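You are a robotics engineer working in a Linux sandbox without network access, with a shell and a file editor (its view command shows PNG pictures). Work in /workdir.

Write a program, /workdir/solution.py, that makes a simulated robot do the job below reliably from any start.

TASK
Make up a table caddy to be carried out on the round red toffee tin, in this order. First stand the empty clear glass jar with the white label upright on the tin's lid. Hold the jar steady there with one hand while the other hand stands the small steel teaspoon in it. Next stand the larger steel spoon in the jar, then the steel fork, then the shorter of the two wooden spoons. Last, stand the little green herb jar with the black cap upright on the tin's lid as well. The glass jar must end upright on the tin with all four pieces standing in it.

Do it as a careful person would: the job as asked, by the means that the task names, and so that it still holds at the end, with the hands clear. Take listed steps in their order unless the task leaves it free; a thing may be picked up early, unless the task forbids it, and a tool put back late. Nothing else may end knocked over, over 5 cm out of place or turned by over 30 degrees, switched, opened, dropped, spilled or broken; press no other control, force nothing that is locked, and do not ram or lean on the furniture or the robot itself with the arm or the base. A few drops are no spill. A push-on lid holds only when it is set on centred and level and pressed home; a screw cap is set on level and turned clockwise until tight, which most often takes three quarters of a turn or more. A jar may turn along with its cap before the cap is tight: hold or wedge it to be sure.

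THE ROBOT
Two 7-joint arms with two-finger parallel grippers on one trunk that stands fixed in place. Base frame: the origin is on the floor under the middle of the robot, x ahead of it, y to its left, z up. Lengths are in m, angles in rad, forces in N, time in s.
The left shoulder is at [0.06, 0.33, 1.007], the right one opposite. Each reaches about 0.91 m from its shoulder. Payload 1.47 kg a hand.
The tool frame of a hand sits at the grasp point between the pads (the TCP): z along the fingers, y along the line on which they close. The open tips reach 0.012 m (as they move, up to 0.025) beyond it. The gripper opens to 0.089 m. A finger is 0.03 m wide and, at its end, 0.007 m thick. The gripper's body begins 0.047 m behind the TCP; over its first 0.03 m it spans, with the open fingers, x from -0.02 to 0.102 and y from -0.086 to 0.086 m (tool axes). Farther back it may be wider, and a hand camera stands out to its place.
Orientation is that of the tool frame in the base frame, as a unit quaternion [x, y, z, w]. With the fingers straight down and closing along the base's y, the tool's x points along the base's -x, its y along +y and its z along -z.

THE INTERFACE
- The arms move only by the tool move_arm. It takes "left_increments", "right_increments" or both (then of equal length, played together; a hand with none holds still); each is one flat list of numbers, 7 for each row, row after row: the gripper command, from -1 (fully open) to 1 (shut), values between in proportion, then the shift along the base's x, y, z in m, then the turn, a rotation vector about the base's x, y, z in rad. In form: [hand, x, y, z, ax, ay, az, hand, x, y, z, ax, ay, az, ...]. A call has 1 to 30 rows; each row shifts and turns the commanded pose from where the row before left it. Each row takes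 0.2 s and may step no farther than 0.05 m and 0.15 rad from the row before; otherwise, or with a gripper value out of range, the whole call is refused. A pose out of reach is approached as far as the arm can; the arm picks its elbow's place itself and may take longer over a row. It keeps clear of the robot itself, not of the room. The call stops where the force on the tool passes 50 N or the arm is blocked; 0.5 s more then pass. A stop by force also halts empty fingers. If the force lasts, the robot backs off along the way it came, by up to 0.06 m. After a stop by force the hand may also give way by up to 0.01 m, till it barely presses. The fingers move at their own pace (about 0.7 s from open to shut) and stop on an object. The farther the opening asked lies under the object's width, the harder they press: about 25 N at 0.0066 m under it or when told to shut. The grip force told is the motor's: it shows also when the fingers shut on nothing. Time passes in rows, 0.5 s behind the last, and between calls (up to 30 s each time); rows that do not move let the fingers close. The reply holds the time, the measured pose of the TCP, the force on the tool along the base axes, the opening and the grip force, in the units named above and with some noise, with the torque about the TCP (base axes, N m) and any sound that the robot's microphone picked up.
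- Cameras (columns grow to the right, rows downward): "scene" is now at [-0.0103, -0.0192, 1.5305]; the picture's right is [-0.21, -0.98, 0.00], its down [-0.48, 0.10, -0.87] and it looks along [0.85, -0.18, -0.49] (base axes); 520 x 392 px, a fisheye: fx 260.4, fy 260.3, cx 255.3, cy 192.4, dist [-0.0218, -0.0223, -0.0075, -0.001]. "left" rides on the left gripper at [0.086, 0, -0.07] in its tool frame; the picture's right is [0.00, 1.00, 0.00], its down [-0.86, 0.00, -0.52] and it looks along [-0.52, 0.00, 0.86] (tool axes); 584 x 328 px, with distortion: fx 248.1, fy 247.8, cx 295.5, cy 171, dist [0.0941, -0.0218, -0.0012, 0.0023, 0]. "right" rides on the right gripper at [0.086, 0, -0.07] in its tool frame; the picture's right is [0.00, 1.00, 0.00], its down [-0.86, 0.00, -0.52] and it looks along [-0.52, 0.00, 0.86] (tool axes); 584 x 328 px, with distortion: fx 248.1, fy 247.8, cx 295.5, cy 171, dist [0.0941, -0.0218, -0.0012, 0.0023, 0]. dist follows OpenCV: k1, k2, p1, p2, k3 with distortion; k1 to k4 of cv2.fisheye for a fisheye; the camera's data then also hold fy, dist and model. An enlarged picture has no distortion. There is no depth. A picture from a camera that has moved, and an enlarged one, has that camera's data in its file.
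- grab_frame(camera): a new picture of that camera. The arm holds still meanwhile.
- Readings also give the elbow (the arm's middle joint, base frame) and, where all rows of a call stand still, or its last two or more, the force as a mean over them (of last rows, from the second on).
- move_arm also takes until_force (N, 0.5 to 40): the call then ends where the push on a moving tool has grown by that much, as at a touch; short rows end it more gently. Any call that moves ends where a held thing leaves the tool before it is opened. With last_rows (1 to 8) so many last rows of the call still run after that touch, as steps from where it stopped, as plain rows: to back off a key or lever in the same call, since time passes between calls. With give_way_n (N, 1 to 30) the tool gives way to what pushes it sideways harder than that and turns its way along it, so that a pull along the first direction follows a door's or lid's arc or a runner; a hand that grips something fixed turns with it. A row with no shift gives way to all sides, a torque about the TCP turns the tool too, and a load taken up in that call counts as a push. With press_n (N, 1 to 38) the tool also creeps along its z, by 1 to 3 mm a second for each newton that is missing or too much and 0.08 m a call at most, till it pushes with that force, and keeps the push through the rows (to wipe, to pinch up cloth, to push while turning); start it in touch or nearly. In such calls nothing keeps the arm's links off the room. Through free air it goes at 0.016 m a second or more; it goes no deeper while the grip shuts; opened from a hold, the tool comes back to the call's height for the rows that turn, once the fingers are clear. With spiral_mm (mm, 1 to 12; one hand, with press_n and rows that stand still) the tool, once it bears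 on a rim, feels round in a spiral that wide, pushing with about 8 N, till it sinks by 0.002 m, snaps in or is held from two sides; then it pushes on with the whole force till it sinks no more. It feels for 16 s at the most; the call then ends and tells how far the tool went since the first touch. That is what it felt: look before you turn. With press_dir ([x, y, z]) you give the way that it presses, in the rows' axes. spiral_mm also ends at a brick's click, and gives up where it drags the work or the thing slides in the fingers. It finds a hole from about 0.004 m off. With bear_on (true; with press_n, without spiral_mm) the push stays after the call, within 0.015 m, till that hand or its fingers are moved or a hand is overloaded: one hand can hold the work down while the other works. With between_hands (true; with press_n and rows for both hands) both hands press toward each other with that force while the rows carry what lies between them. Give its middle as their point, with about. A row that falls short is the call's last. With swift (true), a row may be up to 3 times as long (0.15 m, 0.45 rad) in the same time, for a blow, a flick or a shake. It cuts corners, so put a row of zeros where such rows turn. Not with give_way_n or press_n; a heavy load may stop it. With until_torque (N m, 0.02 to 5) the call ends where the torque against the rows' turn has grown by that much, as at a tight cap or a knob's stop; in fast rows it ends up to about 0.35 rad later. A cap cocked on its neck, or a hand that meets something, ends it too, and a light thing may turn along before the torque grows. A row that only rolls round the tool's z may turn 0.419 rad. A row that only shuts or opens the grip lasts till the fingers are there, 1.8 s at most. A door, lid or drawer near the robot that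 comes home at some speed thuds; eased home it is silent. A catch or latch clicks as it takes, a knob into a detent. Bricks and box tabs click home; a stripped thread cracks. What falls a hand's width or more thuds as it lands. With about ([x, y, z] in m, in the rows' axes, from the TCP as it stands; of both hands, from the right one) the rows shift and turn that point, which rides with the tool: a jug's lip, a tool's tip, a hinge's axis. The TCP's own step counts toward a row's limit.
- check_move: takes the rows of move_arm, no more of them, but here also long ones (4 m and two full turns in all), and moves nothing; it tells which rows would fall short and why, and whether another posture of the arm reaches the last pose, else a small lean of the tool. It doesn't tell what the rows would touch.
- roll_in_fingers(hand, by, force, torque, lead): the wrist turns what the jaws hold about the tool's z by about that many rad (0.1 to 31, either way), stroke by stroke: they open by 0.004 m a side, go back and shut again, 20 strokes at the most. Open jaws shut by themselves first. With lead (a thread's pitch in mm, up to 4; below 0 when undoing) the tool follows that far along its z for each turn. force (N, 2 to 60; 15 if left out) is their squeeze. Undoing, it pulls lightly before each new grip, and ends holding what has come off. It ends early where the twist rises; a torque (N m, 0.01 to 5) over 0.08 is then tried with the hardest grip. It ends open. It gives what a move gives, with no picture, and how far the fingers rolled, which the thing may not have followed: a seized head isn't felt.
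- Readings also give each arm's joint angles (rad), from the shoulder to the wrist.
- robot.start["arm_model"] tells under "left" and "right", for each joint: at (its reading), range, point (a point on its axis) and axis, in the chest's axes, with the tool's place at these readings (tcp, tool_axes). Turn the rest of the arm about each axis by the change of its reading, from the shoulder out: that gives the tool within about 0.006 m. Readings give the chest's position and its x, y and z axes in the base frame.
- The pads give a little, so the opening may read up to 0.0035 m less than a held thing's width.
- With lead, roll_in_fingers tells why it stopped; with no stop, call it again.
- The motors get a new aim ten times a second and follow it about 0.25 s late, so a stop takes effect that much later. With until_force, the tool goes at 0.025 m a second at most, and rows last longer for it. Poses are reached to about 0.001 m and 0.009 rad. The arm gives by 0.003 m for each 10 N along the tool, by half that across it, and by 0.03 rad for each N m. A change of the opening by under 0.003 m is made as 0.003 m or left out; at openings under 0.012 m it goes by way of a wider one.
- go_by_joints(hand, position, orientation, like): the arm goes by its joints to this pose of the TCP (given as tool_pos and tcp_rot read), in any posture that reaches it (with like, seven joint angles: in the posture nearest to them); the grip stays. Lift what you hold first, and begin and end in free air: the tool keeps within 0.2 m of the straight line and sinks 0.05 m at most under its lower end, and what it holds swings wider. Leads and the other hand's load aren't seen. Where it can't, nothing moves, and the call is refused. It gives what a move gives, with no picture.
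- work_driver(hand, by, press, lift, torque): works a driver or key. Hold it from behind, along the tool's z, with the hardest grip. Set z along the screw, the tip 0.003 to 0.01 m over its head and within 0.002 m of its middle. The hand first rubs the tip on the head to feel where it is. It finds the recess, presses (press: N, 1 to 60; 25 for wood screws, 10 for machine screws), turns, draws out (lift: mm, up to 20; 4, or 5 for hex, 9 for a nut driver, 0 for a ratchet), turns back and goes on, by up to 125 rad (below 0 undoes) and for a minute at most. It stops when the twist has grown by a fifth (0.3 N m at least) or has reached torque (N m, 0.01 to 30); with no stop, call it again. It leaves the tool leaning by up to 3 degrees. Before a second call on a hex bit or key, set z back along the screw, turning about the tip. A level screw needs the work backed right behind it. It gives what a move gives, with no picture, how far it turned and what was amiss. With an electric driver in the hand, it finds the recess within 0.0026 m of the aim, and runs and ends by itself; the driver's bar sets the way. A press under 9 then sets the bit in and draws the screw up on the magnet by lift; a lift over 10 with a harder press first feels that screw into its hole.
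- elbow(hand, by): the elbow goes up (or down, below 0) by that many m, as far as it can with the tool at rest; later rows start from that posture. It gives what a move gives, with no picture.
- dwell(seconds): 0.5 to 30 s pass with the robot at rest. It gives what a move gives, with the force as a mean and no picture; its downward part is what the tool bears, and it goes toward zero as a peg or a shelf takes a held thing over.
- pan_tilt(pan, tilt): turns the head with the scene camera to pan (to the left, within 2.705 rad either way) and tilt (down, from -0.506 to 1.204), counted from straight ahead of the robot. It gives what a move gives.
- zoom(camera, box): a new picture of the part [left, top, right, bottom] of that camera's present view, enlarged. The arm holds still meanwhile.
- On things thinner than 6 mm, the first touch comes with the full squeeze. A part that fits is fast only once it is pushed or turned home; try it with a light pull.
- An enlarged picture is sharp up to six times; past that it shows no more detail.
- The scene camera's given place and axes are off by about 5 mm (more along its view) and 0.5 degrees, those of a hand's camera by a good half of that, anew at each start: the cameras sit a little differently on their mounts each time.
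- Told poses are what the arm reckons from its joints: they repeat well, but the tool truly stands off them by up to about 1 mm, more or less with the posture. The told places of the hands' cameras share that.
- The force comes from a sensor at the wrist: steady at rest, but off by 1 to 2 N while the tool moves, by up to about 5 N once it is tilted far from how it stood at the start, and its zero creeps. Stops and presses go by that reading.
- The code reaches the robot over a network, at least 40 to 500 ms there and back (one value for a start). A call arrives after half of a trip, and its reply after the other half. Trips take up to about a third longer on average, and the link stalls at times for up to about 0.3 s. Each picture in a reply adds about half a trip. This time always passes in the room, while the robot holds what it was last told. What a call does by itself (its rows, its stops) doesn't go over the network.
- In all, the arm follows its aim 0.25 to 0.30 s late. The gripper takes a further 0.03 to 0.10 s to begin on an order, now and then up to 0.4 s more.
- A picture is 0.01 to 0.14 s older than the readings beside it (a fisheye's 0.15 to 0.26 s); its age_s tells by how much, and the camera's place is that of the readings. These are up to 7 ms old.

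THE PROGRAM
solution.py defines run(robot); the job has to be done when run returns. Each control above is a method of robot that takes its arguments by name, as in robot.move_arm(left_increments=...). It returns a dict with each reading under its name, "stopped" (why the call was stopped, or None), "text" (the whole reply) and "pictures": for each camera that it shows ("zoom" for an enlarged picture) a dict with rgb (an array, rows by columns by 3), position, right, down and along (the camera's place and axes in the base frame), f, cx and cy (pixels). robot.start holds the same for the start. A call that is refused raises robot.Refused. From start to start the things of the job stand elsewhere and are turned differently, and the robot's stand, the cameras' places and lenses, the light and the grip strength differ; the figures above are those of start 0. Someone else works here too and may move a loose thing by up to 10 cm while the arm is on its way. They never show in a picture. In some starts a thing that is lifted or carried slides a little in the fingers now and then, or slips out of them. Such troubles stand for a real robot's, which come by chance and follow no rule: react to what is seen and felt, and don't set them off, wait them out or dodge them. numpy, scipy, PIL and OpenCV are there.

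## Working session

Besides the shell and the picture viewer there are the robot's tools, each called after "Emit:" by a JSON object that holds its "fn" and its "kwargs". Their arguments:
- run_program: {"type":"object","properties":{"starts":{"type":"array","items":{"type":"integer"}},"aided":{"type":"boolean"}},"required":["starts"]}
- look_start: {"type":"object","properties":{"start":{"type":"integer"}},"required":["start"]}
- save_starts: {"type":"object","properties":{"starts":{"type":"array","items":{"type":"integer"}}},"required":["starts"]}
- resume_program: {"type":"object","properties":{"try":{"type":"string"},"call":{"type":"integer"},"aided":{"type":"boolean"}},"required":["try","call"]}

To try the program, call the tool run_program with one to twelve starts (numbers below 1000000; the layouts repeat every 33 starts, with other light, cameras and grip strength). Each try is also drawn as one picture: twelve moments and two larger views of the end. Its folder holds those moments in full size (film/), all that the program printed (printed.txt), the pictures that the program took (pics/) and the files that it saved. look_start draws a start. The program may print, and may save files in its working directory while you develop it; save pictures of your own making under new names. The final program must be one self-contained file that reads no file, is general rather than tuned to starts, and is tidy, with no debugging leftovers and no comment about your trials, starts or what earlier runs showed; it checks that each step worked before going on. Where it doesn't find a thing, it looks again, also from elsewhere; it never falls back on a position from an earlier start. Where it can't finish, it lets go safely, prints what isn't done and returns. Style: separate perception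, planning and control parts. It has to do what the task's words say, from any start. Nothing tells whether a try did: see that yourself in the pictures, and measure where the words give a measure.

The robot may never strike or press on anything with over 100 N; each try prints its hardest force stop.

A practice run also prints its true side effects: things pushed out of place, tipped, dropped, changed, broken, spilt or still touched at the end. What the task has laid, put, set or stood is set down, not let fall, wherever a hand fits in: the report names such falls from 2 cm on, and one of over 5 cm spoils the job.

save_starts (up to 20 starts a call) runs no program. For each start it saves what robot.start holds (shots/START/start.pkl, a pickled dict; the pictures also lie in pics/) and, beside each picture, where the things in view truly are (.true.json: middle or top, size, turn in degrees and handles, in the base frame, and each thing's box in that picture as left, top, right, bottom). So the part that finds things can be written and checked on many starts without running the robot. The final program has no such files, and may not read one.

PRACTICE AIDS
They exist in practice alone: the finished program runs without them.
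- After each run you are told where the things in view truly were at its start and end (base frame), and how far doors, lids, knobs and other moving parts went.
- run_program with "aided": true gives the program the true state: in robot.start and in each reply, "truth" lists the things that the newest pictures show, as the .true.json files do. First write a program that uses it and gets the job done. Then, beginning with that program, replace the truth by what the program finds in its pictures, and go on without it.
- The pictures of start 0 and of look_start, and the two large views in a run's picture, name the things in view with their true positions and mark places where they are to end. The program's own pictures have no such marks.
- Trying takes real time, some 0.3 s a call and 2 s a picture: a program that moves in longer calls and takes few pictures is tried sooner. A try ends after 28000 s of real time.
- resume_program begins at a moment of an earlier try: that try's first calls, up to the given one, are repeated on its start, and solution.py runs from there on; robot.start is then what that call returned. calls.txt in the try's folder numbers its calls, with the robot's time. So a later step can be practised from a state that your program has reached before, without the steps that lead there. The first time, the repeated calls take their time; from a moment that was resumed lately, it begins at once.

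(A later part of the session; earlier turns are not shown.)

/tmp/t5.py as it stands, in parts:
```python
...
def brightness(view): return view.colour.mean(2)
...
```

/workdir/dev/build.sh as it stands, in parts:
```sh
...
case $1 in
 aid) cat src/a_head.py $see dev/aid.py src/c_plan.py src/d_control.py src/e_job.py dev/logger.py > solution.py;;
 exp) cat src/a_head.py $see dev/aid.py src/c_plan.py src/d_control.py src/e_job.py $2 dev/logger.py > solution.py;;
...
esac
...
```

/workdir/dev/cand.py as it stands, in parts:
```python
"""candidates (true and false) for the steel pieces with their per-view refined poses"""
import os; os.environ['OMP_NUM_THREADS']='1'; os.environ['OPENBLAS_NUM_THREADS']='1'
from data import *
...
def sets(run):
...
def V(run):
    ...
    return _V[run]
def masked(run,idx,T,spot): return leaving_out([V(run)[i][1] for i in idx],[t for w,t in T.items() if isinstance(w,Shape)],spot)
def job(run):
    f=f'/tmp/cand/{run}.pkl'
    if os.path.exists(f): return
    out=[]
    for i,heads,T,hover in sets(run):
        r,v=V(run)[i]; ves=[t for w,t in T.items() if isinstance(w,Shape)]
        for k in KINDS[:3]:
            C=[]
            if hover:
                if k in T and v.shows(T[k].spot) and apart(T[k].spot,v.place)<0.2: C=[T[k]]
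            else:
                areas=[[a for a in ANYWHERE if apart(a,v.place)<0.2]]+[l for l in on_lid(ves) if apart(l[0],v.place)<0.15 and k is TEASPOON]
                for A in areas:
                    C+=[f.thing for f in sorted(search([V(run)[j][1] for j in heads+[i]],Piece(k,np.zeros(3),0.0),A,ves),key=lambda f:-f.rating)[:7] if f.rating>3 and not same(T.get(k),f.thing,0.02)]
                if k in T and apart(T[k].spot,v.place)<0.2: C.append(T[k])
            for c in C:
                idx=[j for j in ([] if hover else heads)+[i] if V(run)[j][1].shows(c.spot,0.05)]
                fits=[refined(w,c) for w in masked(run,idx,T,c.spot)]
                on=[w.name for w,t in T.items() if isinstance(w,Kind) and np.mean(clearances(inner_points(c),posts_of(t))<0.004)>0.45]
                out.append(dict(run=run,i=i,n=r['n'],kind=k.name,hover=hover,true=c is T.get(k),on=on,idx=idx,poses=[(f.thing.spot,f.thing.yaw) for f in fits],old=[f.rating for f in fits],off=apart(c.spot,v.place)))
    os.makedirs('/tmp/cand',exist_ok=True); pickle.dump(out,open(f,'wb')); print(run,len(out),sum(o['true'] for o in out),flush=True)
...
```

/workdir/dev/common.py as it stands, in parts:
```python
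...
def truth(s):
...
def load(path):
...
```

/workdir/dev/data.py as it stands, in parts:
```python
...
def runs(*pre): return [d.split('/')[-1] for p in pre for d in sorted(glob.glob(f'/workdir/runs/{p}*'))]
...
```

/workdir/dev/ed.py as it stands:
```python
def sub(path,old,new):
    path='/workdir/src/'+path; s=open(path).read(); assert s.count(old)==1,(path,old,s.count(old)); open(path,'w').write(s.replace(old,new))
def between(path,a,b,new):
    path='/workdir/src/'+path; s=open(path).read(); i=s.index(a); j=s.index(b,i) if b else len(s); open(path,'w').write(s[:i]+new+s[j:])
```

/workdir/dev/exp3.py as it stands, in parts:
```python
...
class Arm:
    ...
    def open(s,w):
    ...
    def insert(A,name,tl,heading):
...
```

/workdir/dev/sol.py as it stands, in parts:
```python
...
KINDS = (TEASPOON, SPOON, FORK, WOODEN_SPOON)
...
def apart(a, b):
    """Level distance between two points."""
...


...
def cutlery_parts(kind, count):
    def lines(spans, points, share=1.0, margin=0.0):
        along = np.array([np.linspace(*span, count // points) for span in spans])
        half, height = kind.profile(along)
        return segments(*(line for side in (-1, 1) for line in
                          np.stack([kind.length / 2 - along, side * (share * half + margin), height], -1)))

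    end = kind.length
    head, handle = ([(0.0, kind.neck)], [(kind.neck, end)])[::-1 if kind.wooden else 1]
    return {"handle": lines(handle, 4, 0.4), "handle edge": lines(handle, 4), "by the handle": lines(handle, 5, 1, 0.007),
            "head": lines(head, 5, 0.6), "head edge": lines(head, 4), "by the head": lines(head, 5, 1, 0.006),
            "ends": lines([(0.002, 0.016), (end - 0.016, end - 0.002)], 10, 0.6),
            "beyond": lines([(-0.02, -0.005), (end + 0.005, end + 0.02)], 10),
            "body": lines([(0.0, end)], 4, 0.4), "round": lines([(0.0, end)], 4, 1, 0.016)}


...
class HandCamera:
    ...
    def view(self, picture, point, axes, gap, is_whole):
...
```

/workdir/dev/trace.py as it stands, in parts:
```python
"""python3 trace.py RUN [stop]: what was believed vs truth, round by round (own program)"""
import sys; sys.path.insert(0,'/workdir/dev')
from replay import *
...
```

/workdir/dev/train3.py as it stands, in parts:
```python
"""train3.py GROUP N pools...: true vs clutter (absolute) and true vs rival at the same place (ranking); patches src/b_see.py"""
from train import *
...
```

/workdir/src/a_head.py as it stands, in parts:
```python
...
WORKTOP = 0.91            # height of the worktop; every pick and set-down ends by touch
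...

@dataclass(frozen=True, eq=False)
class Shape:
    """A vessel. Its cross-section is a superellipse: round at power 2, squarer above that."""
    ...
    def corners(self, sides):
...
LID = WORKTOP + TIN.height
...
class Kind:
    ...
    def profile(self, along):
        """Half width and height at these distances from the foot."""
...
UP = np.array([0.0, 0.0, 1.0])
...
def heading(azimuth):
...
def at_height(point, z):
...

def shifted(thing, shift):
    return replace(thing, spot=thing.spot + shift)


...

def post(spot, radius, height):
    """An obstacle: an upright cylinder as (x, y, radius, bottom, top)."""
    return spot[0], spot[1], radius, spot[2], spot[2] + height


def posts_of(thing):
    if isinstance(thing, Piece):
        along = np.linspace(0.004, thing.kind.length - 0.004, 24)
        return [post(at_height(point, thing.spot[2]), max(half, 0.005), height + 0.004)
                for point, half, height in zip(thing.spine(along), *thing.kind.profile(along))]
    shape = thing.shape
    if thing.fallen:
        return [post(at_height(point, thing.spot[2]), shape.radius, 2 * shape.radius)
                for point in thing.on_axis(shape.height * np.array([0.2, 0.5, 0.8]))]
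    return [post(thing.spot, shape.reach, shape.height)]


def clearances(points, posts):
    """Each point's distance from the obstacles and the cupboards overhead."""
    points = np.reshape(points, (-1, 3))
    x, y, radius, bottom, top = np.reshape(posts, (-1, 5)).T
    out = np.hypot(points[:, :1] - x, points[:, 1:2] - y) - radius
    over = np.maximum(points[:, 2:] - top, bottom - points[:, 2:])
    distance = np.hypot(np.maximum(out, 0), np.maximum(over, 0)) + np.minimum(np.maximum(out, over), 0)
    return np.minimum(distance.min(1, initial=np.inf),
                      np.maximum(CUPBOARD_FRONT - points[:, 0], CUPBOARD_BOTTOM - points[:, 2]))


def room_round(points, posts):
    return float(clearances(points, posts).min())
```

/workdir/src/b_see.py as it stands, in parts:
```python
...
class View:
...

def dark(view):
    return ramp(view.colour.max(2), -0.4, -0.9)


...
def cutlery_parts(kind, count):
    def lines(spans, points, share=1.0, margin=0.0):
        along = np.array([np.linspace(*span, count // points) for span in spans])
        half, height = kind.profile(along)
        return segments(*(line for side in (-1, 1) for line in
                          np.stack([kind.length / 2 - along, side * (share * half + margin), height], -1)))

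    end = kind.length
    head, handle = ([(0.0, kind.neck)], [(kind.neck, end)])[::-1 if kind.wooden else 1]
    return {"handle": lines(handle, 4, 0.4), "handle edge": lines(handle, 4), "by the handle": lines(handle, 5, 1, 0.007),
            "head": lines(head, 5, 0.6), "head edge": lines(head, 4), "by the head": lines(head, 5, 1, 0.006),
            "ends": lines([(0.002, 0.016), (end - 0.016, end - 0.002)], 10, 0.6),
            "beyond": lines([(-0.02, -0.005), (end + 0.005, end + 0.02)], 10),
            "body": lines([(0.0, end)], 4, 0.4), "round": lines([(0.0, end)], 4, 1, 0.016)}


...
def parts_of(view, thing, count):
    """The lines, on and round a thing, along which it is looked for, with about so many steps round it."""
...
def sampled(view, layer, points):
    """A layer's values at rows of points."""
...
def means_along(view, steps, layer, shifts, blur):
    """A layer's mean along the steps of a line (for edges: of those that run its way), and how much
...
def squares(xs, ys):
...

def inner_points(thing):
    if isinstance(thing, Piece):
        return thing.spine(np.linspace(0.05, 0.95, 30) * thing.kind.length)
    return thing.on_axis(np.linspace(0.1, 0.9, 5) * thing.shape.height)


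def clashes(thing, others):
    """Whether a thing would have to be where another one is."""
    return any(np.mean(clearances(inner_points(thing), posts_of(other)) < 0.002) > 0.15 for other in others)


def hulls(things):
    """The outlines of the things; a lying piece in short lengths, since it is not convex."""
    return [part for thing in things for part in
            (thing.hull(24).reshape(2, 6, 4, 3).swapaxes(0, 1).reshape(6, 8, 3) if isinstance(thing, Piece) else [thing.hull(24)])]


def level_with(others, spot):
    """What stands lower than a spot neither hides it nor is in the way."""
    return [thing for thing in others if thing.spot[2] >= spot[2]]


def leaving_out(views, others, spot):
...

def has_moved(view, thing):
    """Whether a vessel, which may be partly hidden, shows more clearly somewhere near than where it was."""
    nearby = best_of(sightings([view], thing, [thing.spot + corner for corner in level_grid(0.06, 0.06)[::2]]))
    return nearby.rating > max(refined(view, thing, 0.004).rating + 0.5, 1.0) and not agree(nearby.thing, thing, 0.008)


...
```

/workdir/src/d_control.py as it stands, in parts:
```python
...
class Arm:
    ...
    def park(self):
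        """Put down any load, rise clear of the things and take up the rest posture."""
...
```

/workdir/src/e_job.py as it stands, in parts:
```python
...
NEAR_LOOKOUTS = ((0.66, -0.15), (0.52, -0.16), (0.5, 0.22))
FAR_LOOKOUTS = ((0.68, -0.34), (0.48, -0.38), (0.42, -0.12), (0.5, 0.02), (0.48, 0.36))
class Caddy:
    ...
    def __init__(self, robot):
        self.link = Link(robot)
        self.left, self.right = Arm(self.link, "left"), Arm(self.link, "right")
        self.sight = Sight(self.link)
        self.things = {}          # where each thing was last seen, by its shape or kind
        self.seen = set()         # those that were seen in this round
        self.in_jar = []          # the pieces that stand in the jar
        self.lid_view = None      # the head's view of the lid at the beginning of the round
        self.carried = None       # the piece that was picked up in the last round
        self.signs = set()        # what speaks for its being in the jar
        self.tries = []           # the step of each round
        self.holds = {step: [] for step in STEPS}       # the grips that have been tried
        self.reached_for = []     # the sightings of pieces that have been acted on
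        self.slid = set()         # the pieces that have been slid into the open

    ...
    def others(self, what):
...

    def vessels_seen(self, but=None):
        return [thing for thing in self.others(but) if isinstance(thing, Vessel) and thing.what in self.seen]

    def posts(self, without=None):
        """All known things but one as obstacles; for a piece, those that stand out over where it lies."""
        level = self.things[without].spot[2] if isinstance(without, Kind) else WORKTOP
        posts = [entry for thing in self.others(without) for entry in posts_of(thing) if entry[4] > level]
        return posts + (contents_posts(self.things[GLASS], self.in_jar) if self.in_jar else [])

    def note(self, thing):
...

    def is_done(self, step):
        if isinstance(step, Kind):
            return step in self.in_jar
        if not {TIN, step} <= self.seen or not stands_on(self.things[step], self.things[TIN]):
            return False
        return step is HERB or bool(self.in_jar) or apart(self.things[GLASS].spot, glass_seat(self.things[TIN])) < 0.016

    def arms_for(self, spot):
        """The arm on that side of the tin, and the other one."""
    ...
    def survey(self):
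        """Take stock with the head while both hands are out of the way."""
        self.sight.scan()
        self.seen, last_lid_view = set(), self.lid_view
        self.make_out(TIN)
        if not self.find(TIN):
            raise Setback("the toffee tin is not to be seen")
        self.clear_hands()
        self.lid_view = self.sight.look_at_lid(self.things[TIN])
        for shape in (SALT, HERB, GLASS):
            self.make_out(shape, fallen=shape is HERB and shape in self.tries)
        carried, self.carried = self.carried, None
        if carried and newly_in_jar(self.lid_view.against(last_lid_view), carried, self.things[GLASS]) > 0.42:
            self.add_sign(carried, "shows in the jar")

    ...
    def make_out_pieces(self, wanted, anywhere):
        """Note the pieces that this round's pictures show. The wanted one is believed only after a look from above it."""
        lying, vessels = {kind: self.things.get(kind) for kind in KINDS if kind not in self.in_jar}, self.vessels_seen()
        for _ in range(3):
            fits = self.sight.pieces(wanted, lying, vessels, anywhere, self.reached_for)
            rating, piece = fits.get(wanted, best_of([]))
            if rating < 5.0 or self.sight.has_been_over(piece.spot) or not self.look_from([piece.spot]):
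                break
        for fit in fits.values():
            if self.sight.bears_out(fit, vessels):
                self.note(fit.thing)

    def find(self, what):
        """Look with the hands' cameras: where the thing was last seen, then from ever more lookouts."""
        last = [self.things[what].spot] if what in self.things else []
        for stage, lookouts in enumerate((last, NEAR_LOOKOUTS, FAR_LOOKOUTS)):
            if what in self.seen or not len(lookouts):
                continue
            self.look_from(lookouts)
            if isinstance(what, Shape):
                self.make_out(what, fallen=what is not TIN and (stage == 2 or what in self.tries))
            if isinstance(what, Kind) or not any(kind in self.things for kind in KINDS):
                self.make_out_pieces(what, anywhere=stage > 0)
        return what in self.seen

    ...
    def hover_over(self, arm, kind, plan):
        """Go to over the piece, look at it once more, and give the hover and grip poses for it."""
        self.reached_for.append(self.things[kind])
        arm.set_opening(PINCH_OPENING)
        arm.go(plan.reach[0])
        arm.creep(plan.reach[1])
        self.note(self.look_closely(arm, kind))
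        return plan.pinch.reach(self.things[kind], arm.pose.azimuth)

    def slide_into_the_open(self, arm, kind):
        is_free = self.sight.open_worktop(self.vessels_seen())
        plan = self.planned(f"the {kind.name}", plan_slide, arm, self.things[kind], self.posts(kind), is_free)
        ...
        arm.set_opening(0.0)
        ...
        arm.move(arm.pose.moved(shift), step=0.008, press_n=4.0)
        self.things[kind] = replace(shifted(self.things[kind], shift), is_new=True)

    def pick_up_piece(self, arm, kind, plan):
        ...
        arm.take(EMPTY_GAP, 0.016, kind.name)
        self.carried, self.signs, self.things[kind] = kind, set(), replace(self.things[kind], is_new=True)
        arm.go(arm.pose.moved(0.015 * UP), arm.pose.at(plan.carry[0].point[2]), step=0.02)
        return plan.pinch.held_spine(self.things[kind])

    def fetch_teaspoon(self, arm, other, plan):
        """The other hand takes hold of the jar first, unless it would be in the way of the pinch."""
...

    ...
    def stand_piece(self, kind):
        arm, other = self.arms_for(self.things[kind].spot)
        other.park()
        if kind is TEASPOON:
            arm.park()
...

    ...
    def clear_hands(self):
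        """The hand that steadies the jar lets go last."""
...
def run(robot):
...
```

```bash
cd /workdir/dev; cat > /tmp/e5.py <<'E'
import sys; sys.path.insert(0,'/workdir/dev')
from ed import *
between('a_head.py','@dataclass(frozen=True, eq=False)\nclass Vessel:','def shifted(','''def post(spot, radius, height):
    """An obstacle: an upright cylinder as (x, y, radius, bottom, top)."""
    return spot[0], spot[1], radius, spot[2], spot[2] + height


@dataclass(frozen=True, eq=False)
class Vessel:
    """A vessel at its spot (the point of the surface under its middle). The yaw is the way that a
    face looks, or, if it has fallen over, the way that its top points."""
    shape: Shape
    spot: np.ndarray
    yaw: float = 0.0
    fallen: bool = False

    @property
    def what(self):
        return self.shape

    @property
    def is_new(self):
        """Whether it has come to its place since the start, at which the lid is bare."""
        return self.spot[2] == LID

    @property
    def period(self):
        """The turn after which it looks the same again."""
        return 2 * np.pi if self.fallen else np.pi / 2 if self.shape.power > 2 else 0.0

    @property
    def axes(self):
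        ahead, side = heading(self.yaw), heading(self.yaw + np.pi / 2)
        return np.column_stack([-UP, side, ahead] if self.fallen else [ahead, side, UP])

    @property
    def foot(self):
        if self.fallen:
            return self.spot + self.shape.radius * UP - self.shape.height / 2 * heading(self.yaw)
        return self.spot

    def to_base(self, local):
        return self.foot + local @ self.axes.T

    def on_axis(self, height):
        return self.foot + np.multiply.outer(height, self.axes[:, 2])

    def hull(self, sides=8):
        return self.to_base(self.shape.corners(sides))

    def convex_parts(self):
        return [self.hull(24)]

    def inner_points(self):
        return self.on_axis(np.linspace(0.1, 0.9, 5) * self.shape.height)

    def posts(self):
        shape = self.shape
        if self.fallen:
            return [post(at_height(point, self.spot[2]), shape.radius, 2 * shape.radius)
                    for point in self.on_axis(shape.height * np.array([0.2, 0.5, 0.8]))]
        return [post(self.spot, shape.reach, shape.height)]


@dataclass(frozen=True, eq=False)
class Piece:
    """A lying piece at its spot (the point of the surface under its middle). Its foot points to the
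    yaw. If it is propped on the tin, it rises from its foot by the tilt."""
    kind: Kind
    spot: np.ndarray
    yaw: float
    is_new: bool = False      # whether it has come to its place since the start
    tilt: float = 0.0
    period, fallen = 2 * np.pi, True

    @property
    def what(self):
        return self.kind

    def to_base(self, local):
        ahead, sin, cos = heading(self.yaw), np.sin(self.tilt), np.cos(self.tilt)
        axes = np.array([ahead * cos - UP * sin, heading(self.yaw + np.pi / 2), ahead * sin + UP * cos])
        return self.spot + self.kind.length / 2 * sin * UP + local @ axes

    def spine(self, along, side=0.0):
        """Points of its middle line (or, at side 1 or -1, of an edge) at these distances from the foot."""
        half, height = self.kind.profile(along)
        return self.to_base(np.stack([self.kind.length / 2 - np.asarray(along), side * half, height], -1))

    def hull(self, sides=8):
        return np.concatenate([self.spine(np.linspace(0.0, self.kind.length, sides), side) for side in (-1, 1)])

    def convex_parts(self):
        return list(self.hull(24).reshape(2, 6, 4, 3).swapaxes(0, 1).reshape(6, 8, 3))

    def inner_points(self):
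        return self.spine(np.linspace(0.05, 0.95, 30) * self.kind.length)

    def posts(self):
        along = np.linspace(0.004, self.kind.length - 0.004, 24)
        return [post(at_height(point, self.spot[2]), max(half, 0.005), point[2] - self.spot[2] + 0.004)
                for point, half in zip(self.spine(along), self.kind.profile(along)[0])]


@dataclass(frozen=True, eq=False)
class Rim:
    """The hob's left edge. It runs along x through the spot, and stands a little proud of the worktop."""
    spot: np.ndarray
    what = "hob's rim"

    def convex_parts(self):
        part = np.array(list(product((-0.03, 0.03), (-0.002, 0.006), (0.003,))))
        return [self.spot + part + [x, 0.0, 0.0] for x in np.arange(-0.21, 0.22, 0.06)]

    def posts(self):
        return [post(self.spot + [x, 0.0, 0.0], 0.008, 0.004) for x in np.arange(-0.2, 0.2, 0.012)]


''')
between('a_head.py','def post(spot, radius, height):\n    """An obstacle: an upright cylinder as (x, y, radius, bottom, top)."""\n    return spot[0], spot[1], radius, spot[2], spot[2] + height\n\n\ndef posts_of','def clearances(','')
between('b_see.py','def inner_points(thing):','def level_with(','''def clashes(thing, others):
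    """Whether a thing would have to be where another one is."""
    return any(np.mean(clearances(thing.inner_points(), other.posts()) < 0.002) > 0.15 for other in others)


def hulls(things):
    return [part for thing in things for part in thing.convex_parts()]


''')
sub('b_see.py','''def has_moved(view''','''def find_rim(view):
    """Where, along most of the worktop's depth, the light worktop gives way to the dark hob."""
    ys = np.arange(-0.37, -0.11, 0.002)
    levels = np.median(sampled(view, brightness, np.reshape(squares(np.arange(0.45, 0.75, 0.005), ys), (-1, len(ys), 3))), axis=0)
    steps = np.convolve(levels, np.repeat([1.0, -1.0], 10), "valid")
    return Rim(np.array([0.6, ys[steps.argmax() + 10] - 0.001, WORKTOP]))


def has_moved(view''')
sub('b_see.py','''def dark(view):''','''def brightness(view):
    return view.colour.mean(2)


def dark(view):''')
sub('e_job.py','for entry in posts_of(thing) if','for entry in thing.posts() if')
sub('e_job.py','''    def vessels_seen(self, but=None):
        return [thing for thing in self.others(but) if isinstance(thing, Vessel) and thing.what in self.seen]
''','''    def standing(self, but=None):
        """What has been seen in this round, other than cutlery."""
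        return [thing for thing in self.others(but) if not isinstance(thing, Piece) and thing.what in self.seen]
''')
sub('e_job.py','''        self.clear_hands()
        self.lid_view =''','''        self.clear_hands()
        self.note(find_rim(self.sight.head_views[0]))
        self.lid_view =''')
E
python3 /tmp/e5.py; sed -i 's/vessels_seen/standing/g' ../src/e_job.py; grep -n "posts_of\|inner_points(" ../src/*.py *.py | cut -c1-120;  cat /tmp/cand.log | tr '\n' ';'
```

```text
../src/a_head.py:221:    def inner_points(self):
../src/a_head.py:263:    def inner_points(self):
../src/b_see.py:378:    return any(np.mean(clearances(thing.inner_points(), other.posts()) < 0.002) > 0.15 for other in 
cand.py:42:                on=[w.name for w,t in T.items() if isinstance(w,Kind) and np.mean(clearances(inner_points(c),
mc2.py:9:        if apart(p.spot,T[TIN].spot)<0.075 and room_round(p.hull(12),posts_of(T[GLASS])+posts_of(T[SALT]))>-0.0
reach.py:17:        P=posts_of(T[TIN])+posts_of(T[SALT])+posts_of(T[GLASS])
sol.py:262:def posts_of(thing):
sol.py:658:def inner_points(thing):
sol.py:666:    return any(np.mean(clearances(inner_points(thing), posts_of(other)) < 0.002) > 0.15 for other in others)
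sol.py:1571:        posts = [entry for thing in self.others(without) for entry in posts_of(thing) if entry[4] > level]
016_start72 223 15;
```

```bash
cd /workdir/dev; ps aux | grep cand | head; ls -la /tmp/cand /tmp/views | tail -32; free -m
```

```text
agent     7663  0.0  0.0   4320  2628 ?        S    07:11   0:00 grep cand
-rw-r--r-- 1 agent agent 2151642 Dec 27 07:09 016_start3.feat
-rw-r--r-- 1 agent agent   35536 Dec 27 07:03 016_start3.pkl
-rw-r--r-- 1 agent agent   56234 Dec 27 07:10 016_start72.pkl
-rw-r--r-- 1 agent agent 1245989 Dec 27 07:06 017_start100.feat
-rw-r--r-- 1 agent agent   20350 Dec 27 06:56 017_start100.pkl
-rw-r--r-- 1 agent agent 2257720 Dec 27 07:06 017_start101.feat
-rw-r--r-- 1 agent agent   37005 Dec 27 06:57 017_start101.pkl
-rw-r--r-- 1 agent agent 3034969 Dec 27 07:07 017_start104.feat
-rw-r--r-- 1 agent agent   49844 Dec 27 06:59 017_start104.pkl
-rw-r--r-- 1 agent agent 1600142 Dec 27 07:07 017_start106.feat
-rw-r--r-- 1 agent agent   26687 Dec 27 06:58 017_start106.pkl
-rw-r--r-- 1 agent agent 2026279 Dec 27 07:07 017_start107.feat
-rw-r--r-- 1 agent agent   33174 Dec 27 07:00 017_start107.pkl
-rw-r--r-- 1 agent agent 2539003 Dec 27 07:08 017_start108.feat
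-rw-r--r-- 1 agent agent   42352 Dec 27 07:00 017_start108.pkl

/tmp/views:
total 223108
drwxr-xr-x 2 agent agent     4096 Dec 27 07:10 .
drwxrwxrwt 8 root  root      4096 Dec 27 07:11 ..
-rw-r--r-- 1 agent agent 33629082 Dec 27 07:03 015_start11.pkl
-rw-r--r-- 1 agent agent 21087414 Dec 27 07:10 015_start13.pkl
-rw-r--r-- 1 agent agent 19050867 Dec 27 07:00 016_start11.pkl
-rw-r--r-- 1 agent agent 20106969 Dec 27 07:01 016_start19.pkl
-rw-r--r-- 1 agent agent 15041414 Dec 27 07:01 016_start3.pkl
-rw-r--r-- 1 agent agent 20307055 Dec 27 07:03 016_start72.pkl
-rw-r--r-- 1 agent agent 15773179 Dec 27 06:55 017_start100.pkl
-rw-r--r-- 1 agent agent 13551215 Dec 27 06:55 017_start101.pkl
-rw-r--r-- 1 agent agent 20697758 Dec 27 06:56 017_start104.pkl
-rw-r--r-- 1 agent agent 12330134 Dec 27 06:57 017_start106.pkl
-rw-r--r-- 1 agent agent 13546385 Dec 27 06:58 017_start107.pkl
-rw-r--r-- 1 agent agent 23302490 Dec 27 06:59 017_start108.pkl
               total        used        free      shared  buff/cache   available
Mem:            3984        2874         795          13         540        1110
Swap:              0           0           0
```

```bash
cd /workdir/dev; cat > /tmp/e6.py <<'E'
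import sys; sys.path.insert(0,'/workdir/dev')
from ed import *
sub('e_job.py','''        self.reached_for = []     # the sightings of pieces that have been acted on
''','''        self.in_vain = []         # the sightings of pieces on which the fingers have come to nothing
''')
sub('e_job.py','anywhere, self.reached_for)','anywhere, self.in_vain)')
sub('e_job.py','''        self.reached_for.append(self.things[kind])
''','')
sub('e_job.py','''        for stage, lookouts in enumerate((last, NEAR_LOOKOUTS, FAR_LOOKOUTS)):
''','''        in_doubt = any(piece.kind is what for piece in self.in_vain)
        stages = ([], [*last, *NEAR_LOOKOUTS], FAR_LOOKOUTS) if in_doubt else (last, NEAR_LOOKOUTS, FAR_LOOKOUTS)
        for stage, lookouts in enumerate(stages):
''')
sub('e_job.py','''        self.things[kind] = replace(shifted(self.things[kind], shift), is_new=True)
''','''        self.note_moved(kind, shift)
''')
sub('e_job.py','''        self.carried, self.signs, self.things[kind] = kind, set(), replace(self.things[kind], is_new=True)
''','''        self.note_moved(kind)
        self.carried, self.signs = kind, set()
''')
sub('e_job.py','''    def is_done(self, step):''','''    def note_moved(self, kind, shift=0.0):
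        """The fingers have had the piece, so the sighting was true, and it will lie somewhere new."""
        self.things[kind] = replace(shifted(self.things[kind], shift), is_new=True)
        self.in_vain.clear()

    def is_done(self, step):''')
sub('e_job.py','''        arm, other = self.arms_for(self.things[kind].spot)
        other.park()
''','''        self.in_vain.append(self.things[kind])
        arm, other = self.arms_for(self.things[kind].spot)
        other.park()
''')
E
python3 /tmp/e6.py; sleep 560; cat /tmp/cand.log | tr '\n' ';'
```

```text
016_start72 223 15;015_start11 370 25;015_start13 153 16;015_start72 122 10;015_start19 124 13;014_start13 86 7;014_start70 123 17;011_start36 46 4;012_start3 135 18;011_start38 52 5;011_start41 52 5;011_start43 70 5;011_start45 62 5;011_start50 54 5;011_start48 64 5;011_start53 50 5;011_start56 59 5;011_start59 45 5;011_start62 35 5;010_start11 38 5;011_start65 55 5;
```

```bash
sleep 420; cat /tmp/cand.log | tr '\n' ';'; pgrep -f cand.py | wc -l
```

```text
016_start72 223 15;015_start11 370 25;015_start13 153 16;015_start72 122 10;015_start19 124 13;014_start13 86 7;014_start70 123 17;011_start36 46 4;012_start3 135 18;011_start38 52 5;011_start41 52 5;011_start43 70 5;011_start45 62 5;011_start50 54 5;011_start48 64 5;011_start53 50 5;011_start56 59 5;011_start59 45 5;011_start62 35 5;010_start11 38 5;011_start65 55 5;010_start3 41 8;010_start19 68 9;0
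```

```bash
cd /workdir/dev; cat > /tmp/e7.py <<'E'
import sys; sys.path.insert(0,'/workdir/dev')
from ed import *
sub('b_see.py','''            "ends": lines(''','''            "neck": lines([(kind.neck, kind.neck + 0.035)], 10, 0.7), "tail": lines([(end - 0.04, end - 0.005)], 10, 0.7),
            "past the foot": lines([(-0.03, -0.005)], 10, 0, 0.003), "past the end": lines([(end + 0.005, end + 0.03)], 10, 0, 0.003),
            "ends": lines(''')
E
python3 /tmp/e7.py; ./build.sh log; sed -i 's/inner_points(c)/c.inner_points()/; s/posts_of(t)/t.posts()/' cand.py; sed -i 's/posts_of(T\[GLASS\])+posts_of(T\[SALT\])/T[GLASS].posts()+T[SALT].posts()/' mc2.py
python3 - <<'E'
s=open('/workdir/dev/cand.py').read()
s=s.replace("def masked(run,idx,T,spot): return leaving_out([V(run)[i][1] for i in idx],[t for w,t in T.items() if isinstance(w,Shape)],spot)",
"""def rim(run): return Rim(np.array([0.6,-0.241+truth(int(run.split('start')[1])%33)['short wooden spoon']['centre'][1]-0.2,WORKTOP]))
def masked(run,idx,T,spot): return leaving_out([V(run)[i][1] for i in idx],[t for w,t in T.items() if isinstance(w,Shape)]+[rim(run)],spot)""")
s=s.replace("ves=[t for w,t in T.items() if isinstance(w,Shape)]\n","ves=[t for w,t in T.items() if isinstance(w,Shape)]+[rim(run)]\n")
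open('/workdir/dev/cand.py','w').write(s)
open('/workdir/dev/feat.py','w').write('''"""part-wise features of the candidates"""
from cand import *
LAY=(faint_edges,edges,busy,odd,dark,coloured,off_worktop)
def job2(run):
    f=f'/tmp/cand/{run}.pkl'; g=f'/tmp/cand/{run}.feat'
    if not os.path.exists(f) or os.path.exists(g): return
    C=pickle.load(open(f,'rb')); S={i:T for i,h,T,hv in sets(run)}; KK={k.name:k for k in KINDS}; z=np.zeros((1,3)); cache={}; out=[]
    for c in sorted(C,key=lambda c:(c['i'],c['poses'][0][0][2])):
        k=KK[c['kind']]; Q=[]; key=(c['i'],c['poses'][0][0][2]>0.95)
        if not c['true'] and clashes(Piece(k,*c['poses'][-1]),[rim(run)]): continue
        if key not in cache: cache={key:{}}
        for j,(spot,yaw) in zip(c['idx'],c['poses']):
            if j not in cache[key]: cache[key][j]=masked(run,[j],S[c['i']],spot)[0]
            v=cache[key][j]; p=Piece(k,spot,yaw)
            P=parts_of(v,p,120); Q.append({(part,L.__name__):tuple(map(float,means_along(v,P[part],L,z,0.0006)[:,0])) for part in P for L in LAY+((cluttered,) if v.box is not None else ())})
        c['Q']=Q; c['head']=[V(run)[j][1].box is not None for j in c['idx']]; out.append(c)
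    pickle.dump(out,open(g,'wb'))
if __name__=='__main__':
    with mp.Pool(2,maxtasksperchild=1) as p: p.map(job2,runs(*sys.argv[1:]),1)
''')
E
rm /tmp/cand/*.feat; time python3 feat.py 01
```

```text
real	1m28.265s
user	2m38.377s
sys	0m12.152s
```

```bash
cd /workdir/dev; cat > train.py <<'E'
import os; os.environ['OMP_NUM_THREADS']='2'
from feat import *
from scipy.optimize import minimize
C=[c for f in sorted(glob.glob('/tmp/cand/*.feat')) for c in pickle.load(open(f,'rb'))]
def dedupe(C):
    seen=set(); out=[]
    for c in C:
        k=(c['run'],c['i'],c['kind'],*np.round(c['poses'][-1][0]/0.004),round(c['poses'][-1][1]/0.1))
        if k not in seen: seen.add(k); out.append(c)
    return out
C=[c for c in dedupe(C) if not c['head'][-1] and (not c['true'] or c['off']<0.16 or c['hover'])]
def term(q,f,level):
    parts,layer=f
    if isinstance(parts,str): m,v=q[parts,layer]; return m-level*v
    return min(q[p,layer][0]-level*q[p,layer][1] for p in parts)
def levels(S,f,head):
    T=[[],[]]
    for c in S:
        for q,h in zip(c['Q'],c['head']):
            if h==head:
                P=[f[0]] if isinstance(f[0],str) else f[0]
                if all(q[p,f[1]][1]>0.8 for p in P): T[c['true']].append(min(q[p,f[1]][0]/q[p,f[1]][1] for p in P))
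    return round((np.median(T[0])+np.median(T[1]))/2,2)
def col(S,f,head,level): return np.array([sum(term(q,f,level) for q,h in zip(c['Q'],c['head']) if h==head) for c in S])
PARTS=['handle','handle edge','by the handle','head','head edge','by the head','neck','tail','past the foot','past the end','ends','beyond','round']
SIGN={'handle':1,'handle edge':1,'head edge':1,'neck':1,'tail':1,'ends':1,'by the handle':-1,'by the head':-1,'past the foot':-1,'past the end':-1,'beyond':-1,'round':-1,'head':0}
def fit(X,y,w,sg,lam):
    def f(t):
        s=X@t[:-1]+t[-1]; z=-y*s*0.5; p=1/(1+np.exp(-z)); g=w*p*(-y*0.5)
        return (w*np.logaddexp(0,z)).sum()+lam*(t[:-1]**2).sum(),np.r_[X.T@g+2*lam*t[:-1],g.sum()]
    r=minimize(f,np.zeros(X.shape[1]+1),jac=True,method='L-BFGS-B',bounds=[(0,None) if s>0 else (None,0) if s<0 else (None,None) for s in sg]+[(None,None)]); return r.fun,r.x
def report(S,s):
    for kn in dict.fromkeys(c['kind'] for c in S):
        print(kn)
        for nm,sel,rev in(('true',lambda c:c['true'] and not c['hover'],1),('hover',lambda c:c['hover'],1),('false',lambda c:not c['true'] and not c['on'],-1),('self',lambda c:not c['true'] and kn in c['on'],-1),('on',lambda c:not c['true'] and c['on'] and kn not in c['on'],-1)):
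            I=sorted([i for i,c in enumerate(S) if c['kind']==kn and sel(c)],key=lambda i:rev*s[i])
            if I: print('  %-5s %d med %.1f'%(nm,len(I),np.median(s[I])),' '.join('%.1f[%s:%d]'%(s[i],S[i]['run'][1:3]+S[i]['run'][9:],S[i]['n']) for i in I[:7]))
if __name__=='__main__':
  for kinds in(('teaspoon','spoon'),('fork',)):
    S=[c for c in C if c['kind'] in kinds]; y=np.array([1 if c['true'] else -1 for c in S])
    w=np.array([(2 if c['kind']!='spoon' else 1)*(0.5 if c['hover'] else 3) if c['true'] else (0.3 if c['on'] else 1) for c in S])
    cands=[((p,l),h,SIGN[p]) for p in PARTS for l in('faint_edges','busy','odd') for h in(False,True)]
    cands+=[((('head edge','neck','tail'),'faint_edges'),h,1) for h in(False,True)]+[((('neck','tail'),'faint_edges'),h,1) for h in(False,True)]+[((('head edge','handle edge'),'faint_edges'),h,1) for h in(False,True)]
    cands+=[((p,'edges'),h,-1) for p in('round','by the handle','by the head','past the foot','past the end') for h in(False,True)]+[(('head','dark'),h,-1) for h in(False,True)]
    lv={(f,h):levels(S,f,h) for f,h,s in cands}; cols={(f,h):col(S,f,h,lv[f,h]) for f,h,s in cands}
    base=[np.array([c['Q'][-1]['body','busy'][1] for c in S]),np.array([sum(q['body','cluttered'][0] for q,h in zip(c['Q'],c['head']) if h) for c in S])]
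    chosen=[((('handle edge','faint_edges')),h,1) for h in(False,True)]+[((('head edge','faint_edges')),h,1) for h in(False,True)]
    def ev(ch): return fit(np.column_stack(base+[cols[f,h] for f,h,s in ch]),y,w,[1,-1]+[s for f,h,s in ch],0.02)
    for it in range(13):
        b=min((c for c in cands if c not in chosen),key=lambda c:ev(chosen+[c])[0]); chosen.append(b); print('%.0f'%ev(chosen)[0],end=' ')
    L,t=ev(chosen); print('\nsight %.1f clutter %.1f bias %.1f'%(t[0],t[1],t[-1]))
    for h in(False,True): print('head' if h else 'hand',[(f[0],f[1],round(x),float(lv[f,h])) for (f,hh,s),x in zip(chosen,t[2:]) if hh==h])
    report(S,np.column_stack(base+[cols[f,h] for f,h,s in chosen])@t[:-1]+t[-1])
E
time python3 train.py
```

```text
352 280 240 213 197 181 166 155 148 142 138 133 129 
sight 6.9 clutter -0.4 bias -4.9
hand [('handle edge', 'faint_edges', 10, 0.6), ('head edge', 'faint_edges', 8, 0.35), ('past the end', 'busy', -16, 0.13), (('head edge', 'neck', 'tail'), 'faint_edges', 12, 0.29), ('head', 'busy', 14, 0.65), ('by the handle', 'odd', -11, 0.08), ('round', 'busy', -12, 0.12), ('past the end', 'odd', -9, 0.04), (('head edge', 'handle edge'), 'faint_edges', 11, 0.31)]
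head [('handle edge', 'faint_edges', 2, 0.58), ('head edge', 'faint_edges', 3, 0.33), ('by the handle', 'faint_edges', -7, 0.18), ('past the end', 'faint_edges', -11, 0.08), (('head edge', 'neck', 'tail'), 'faint_edges', 11, 0.28), ('round', 'faint_edges', -15, 0.08), ('head', 'busy', 12, 0.65), ('head', 'faint_edges', -7, 0.16)]
teaspoon
  true  125 med 10.7 -0.8[17108:129] -0.3[1672:183] -0.1[1672:227] 1.7[17108:158] 1.9[1159:18] 2.0[1672:225] 2.7[1672:181]
  hover 45 med 7.1 -4.2[1672:232] -2.3[1672:188] -2.0[123:145] -1.3[17108:255] -1.2[17108:199] 0.2[163:71] 0.4[1511:45]
  false 648 med -12.5 9.5[1672:122] 3.1[1672:88] 2.3[1511:289] 0.9[1413:88] 0.6[1413:33] 0.2[1511:289] -0.4[1165:12]
  self  5 med -2.1 3.1[1165:12] -1.2[1413:16] -2.1[1513:41] -3.1[1513:16] -5.1[17108:58]
  on    251 med -12.3 2.6[1156:8] 1.7[1513:19] 1.0[163:21] 1.0[1513:19] 0.6[1150:22] 0.1[1156:22] -0.1[17101:9]
spoon
  true  40 med 18.6 3.6[17100:50] 12.4[17104:46] 13.4[1153:22] 13.7[17106:21] 14.2[17108:21] 14.3[1672:22] 15.6[1143:22]
  hover 14 med 12.7 0.9[17100:55] 3.8[17104:51] 11.2[1019:107] 11.9[17106:78] 12.1[103:68] 12.2[163:94] 12.7[17101:94]
  false 317 med -12.2 -1.1[1141:11] -1.3[17108:272] -1.8[123:83] -2.1[1511:119] -2.7[1143:11] -2.9[1672:144] -3.0[17108:129]
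  self  4 med -18.0 -3.6[1148:22] -17.7[1611:21] -18.2[17100:22] -21.8[1511:19]
  on    188 med -6.1 2.2[1156:8] 2.0[1165:9] 1.8[1150:11] 1.3[1156:11] 1.1[1156:11] 0.9[17101:18] 0.8[17101:43]
72 60 52 47 43 40 38 36 34 33 31 30 29 
sight 4.3 clutter -1.4 bias -3.1
hand [('handle edge', 'faint_edges', 0, 0.82), ('head edge', 'faint_edges', 7, 0.6), ('past the end', 'odd', -7, 0.23), ('tail', 'odd', 7, 0.85), ('past the foot', 'odd', -6, 0.31), ('ends', 'faint_edges', 8, 0.74), ('by the handle', 'odd', -6, 0.05), (('head edge', 'neck', 'tail'), 'faint_edges', 7, 0.59), ('beyond', 'faint_edges', -5, 0.09), (('head edge', 'handle edge'), 'faint_edges', 7, 0.59), ('by the handle', 'busy', -6, 0.17)]
head [('handle edge', 'faint_edges', 1, 0.81), ('head edge', 'faint_edges', 5, 0.57), ('by the head', 'odd', -8, 0.08), ('past the end', 'odd', -5, 0.16), ('past the foot', 'odd', -4, 0.17), ('handle', 'odd', 4, 0.81)]
fork
  true  54 med 11.6 6.0[17107:90] 6.2[17107:21] 7.8[17108:21] 7.8[17107:112] 8.3[17106:96] 8.3[1141:22] 8.4[17106:21]
  hover 29 med 3.3 0.6[17104:51] 1.6[1019:126] 2.0[17100:55] 2.3[17106:100] 2.4[163:147] 2.5[1470:181] 2.6[1619:183]
  false 176 med -12.3 -0.3[1511:289] -3.5[1511:289] -3.8[1511:238] -3.8[17101:16] -3.9[1019:30] -4.6[1511:263] -5.8[1511:263]
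  self  28 med -10.5 8.9[1511:157] 7.8[1611:21] 7.6[1511:183] -2.2[17100:50] -4.6[1159:23] -4.9[1162:22] -5.5[1136:24]
  on    302 med -9.6 -0.3[17104:168] -0.3[17104:24] -0.8[1165:23] -1.1[17100:50] -1.1[17100:44] -1.1[17100:50] -1.3[1511:238]
real	0m9.951s
user	0m9.560s
sys	0m0.214s
```

```bash
cd /workdir/dev; cat > train2.py <<'E'
from train import *
C=[c for c in C if not (c['run']=='016_start72' and c['n']>80 and c['kind']=='teaspoon' and (c['true'] and c['n']>140))]
for c in C:
    if c['run']=='016_start72' and c['n'] in(88,122,137,138) and c['kind']=='teaspoon' and c['poses'][-1][0][2]>0.95 and apart(c['poses'][-1][0],{88:(0.496,-0.122),122:(0.505,-0.133)}.get(c['n'],(0.527,-0.15)))<0.012: c['true']=True
W=('head edge','neck','tail')
for kinds,feats in((('teaspoon','spoon'),[('handle edge','faint_edges',1),('head edge','faint_edges',1),(W,'faint_edges',1),('head','busy',1),('head','faint_edges',-1),('by the handle','odd',-1),('by the handle','faint_edges',-1),('past the end','busy',-1),('past the end','faint_edges',-1),('past the foot','busy',-1),('round','busy',-1),('round','faint_edges',-1)]),
   (('fork',),[('handle edge','faint_edges',1),('head edge','faint_edges',1),(W,'faint_edges',1),('ends','faint_edges',1),('tail','odd',1),('by the handle','odd',-1),('by the head','odd',-1),('past the end','odd',-1),('past the foot','odd',-1),('past the end','faint_edges',-1),('round','busy',-1)])):
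    S=[c for c in C if c['kind'] in kinds]; y=np.array([1 if c['true'] else -1 for c in S])
    w=np.array([(2 if c['kind']!='spoon' else 1)*(0.5 if c['hover'] else 3) if c['true'] else (0.3 if c['on'] else 1) for c in S])
    base=[np.array([c['Q'][-1]['body','busy'][1] for c in S]),np.array([sum(q['body','cluttered'][0] for q,h in zip(c['Q'],c['head']) if h) for c in S])]
    lv={f:round((levels(S,f[:2],False)+levels(S,f[:2],True))/2,2) for f in feats}
    X=np.column_stack(base+[col(S,f[:2],False,lv[f])+col(S,f[:2],True,lv[f]) for f in feats]); L,t=fit(X,y,w,[1,-1]+[f[2] for f in feats],0.02)
    print('shared %.0f'%L,np.round(t[[0,1,-1]],1),[(f[0] if f[0]!=W else 'W',f[1],round(x),float(lv[f])) for f,x in zip(feats,t[2:])]); report(S,X@t[:-1])
    for h in(False,True):
        s=np.column_stack([col(S,f[:2],h,lv[f]) for f in feats])@t[2:-1]+(0 if h else t[0]*base[0])
        print(' head only' if h else ' hand only',{k:np.round(np.percentile([x for x,c in zip(s,S) if c['true'] and not c['hover'] and c['kind']==k],[0,5,25,50]),1).tolist() for k in kinds},'false',np.round(np.percentile([x for x,c in zip(s,S) if not c['true'] and not c['on']],[50,90,99,100]),1))
    X=np.column_stack(base+[col(S,f[:2],h,lv[f]) for h in(False,True) for f in feats]); L,t=fit(X,y,w,[1,-1]+[f[2] for f in feats]*2,0.02); print('separate %.0f'%L)
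E
python3 train2.py
```

```text
shared 120 [ 9.7  0.  -7. ] [('handle edge', 'faint_edges', 5, 0.59), ('head edge', 'faint_edges', 6, 0.34), ('W', 'faint_edges', 22, 0.29), ('head', 'busy', 19, 0.65), ('head', 'faint_edges', -1, 0.17), ('by the handle', 'odd', -4, 0.12), ('by the handle', 'faint_edges', -11, 0.18), ('past the end', 'busy', -16, 0.13), ('past the end', 'faint_edges', -3, 0.05), ('past the foot', 'busy', -4, 0.13), ('round', 'busy', -19, 0.13), ('round', 'faint_edges', -12, 0.06)]
teaspoon
  true  123 med 17.7 4.5[17108:158] 5.0[17108:129] 8.5[1138:12] 8.8[1672:88] 10.0[1572:17] 10.2[1159:18] 10.3[1138:18]
  hover 43 med 16.7 4.4[17108:255] 6.1[17108:199] 8.1[1511:45] 8.8[123:145] 10.8[163:71] 12.2[1513:121] 12.6[103:45]
  false 646 med -7.2 8.6[1513:170] 7.5[1513:70] 7.0[1511:289] 6.9[123:127] 6.5[1413:88] 6.2[1513:70] 6.1[1413:33]
  self  5 med -0.2 6.2[1165:12] -0.0[1413:16] -0.2[1513:41] -0.8[1513:16] -4.1[17108:58]
  on    251 med -7.5 12.0[1156:8] 10.7[103:22] 10.3[123:8] 10.2[1019:28] 10.1[123:19] 9.6[163:21] 9.4[1513:19]
spoon
  true  40 med 33.5 15.0[17100:50] 25.1[17104:46] 26.4[17106:21] 27.0[1153:22] 27.9[1148:22] 28.9[1470:153] 29.4[1470:19]
  hover 14 med 21.1 4.0[17100:55] 8.3[17104:51] 19.9[1019:107] 20.1[17106:78] 20.6[163:94] 21.0[1619:183] 21.0[1470:157]
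  false 317 med -6.8 5.8[1148:11] 5.3[1513:70] 3.8[1165:23] 3.7[17108:156] 3.6[1148:8] 3.1[1413:88] 2.9[1143:11]
  self  4 med -16.1 -6.4[1148:22] -13.9[17100:22] -18.3[1611:21] -20.6[1511:19]
  on    188 med -0.4 9.4[17101:21] 9.4[1156:8] 8.5[17101:90] 8.2[17101:112] 8.0[1511:220] 6.9[1150:11] 6.8[1150:8]
 hand only {'teaspoon': [2.8, 10.5, 13.6, 15.5], 'spoon': [6.5, 15.1, 20.9, 23.4]} false [-0.6  4.8  8.1 11.5]
 head only {'teaspoon': [-4.8, -1.3, 0.6, 2.2], 'spoon': [5.4, 6.3, 8.5, 10.3]} false [-7.8  0.4  2.3  5. ]
separate 100
shared 26 [ 4.6 -1.2 -2.9] [('handle edge', 'faint_edges', 0, 0.82), ('head edge', 'faint_edges', 8, 0.58), ('W', 'faint_edges', 10, 0.57), ('ends', 'faint_edges', 9, 0.7), ('tail', 'odd', 9, 0.84), ('by the handle', 'odd', -5, 0.11), ('by the head', 'odd', -5, 0.07), ('past the end', 'odd', -6, 0.2), ('past the foot', 'odd', -6, 0.24), ('past the end', 'faint_edges', -2, 0.09), ('round', 'busy', -4, 0.1)]
fork
  true  54 med 16.6 10.1[1470:19] 10.2[17107:21] 10.4[1470:177] 10.4[1470:153] 10.5[17107:90] 11.4[17107:112] 12.7[1141:22]
  hover 29 med 6.5 2.7[17104:51] 4.2[17100:55] 4.5[1019:126] 4.7[163:147] 4.7[1470:181] 4.9[17106:100] 5.3[1513:174]
  false 176 med -11.8 2.8[1511:289] 0.2[1019:30] 0.2[1511:289] 0.0[17101:16] -0.6[1511:282] -1.5[1511:263] -1.8[1511:263]
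  self  28 med -10.9 11.2[1511:157] 10.2[1611:21] 10.0[1511:183] -4.6[17100:50] -5.4[1159:23] -5.4[1162:22] -6.7[1141:8]
  on    302 med -6.8 2.9[1165:23] 2.4[17104:168] 2.3[17104:24] 1.9[17100:50] 1.8[17100:44] 1.7[17100:50] 1.5[1148:8]
 hand only {'fork': [8.3, 9.2, 12.6, 13.6]} false [-4.2  0.9  4.7  6.8]
 head only {'fork': [-3.0, -2.7, 2.1, 3.9]} false [-8.2 -2.4  0.2  0.2]
separate 30
```

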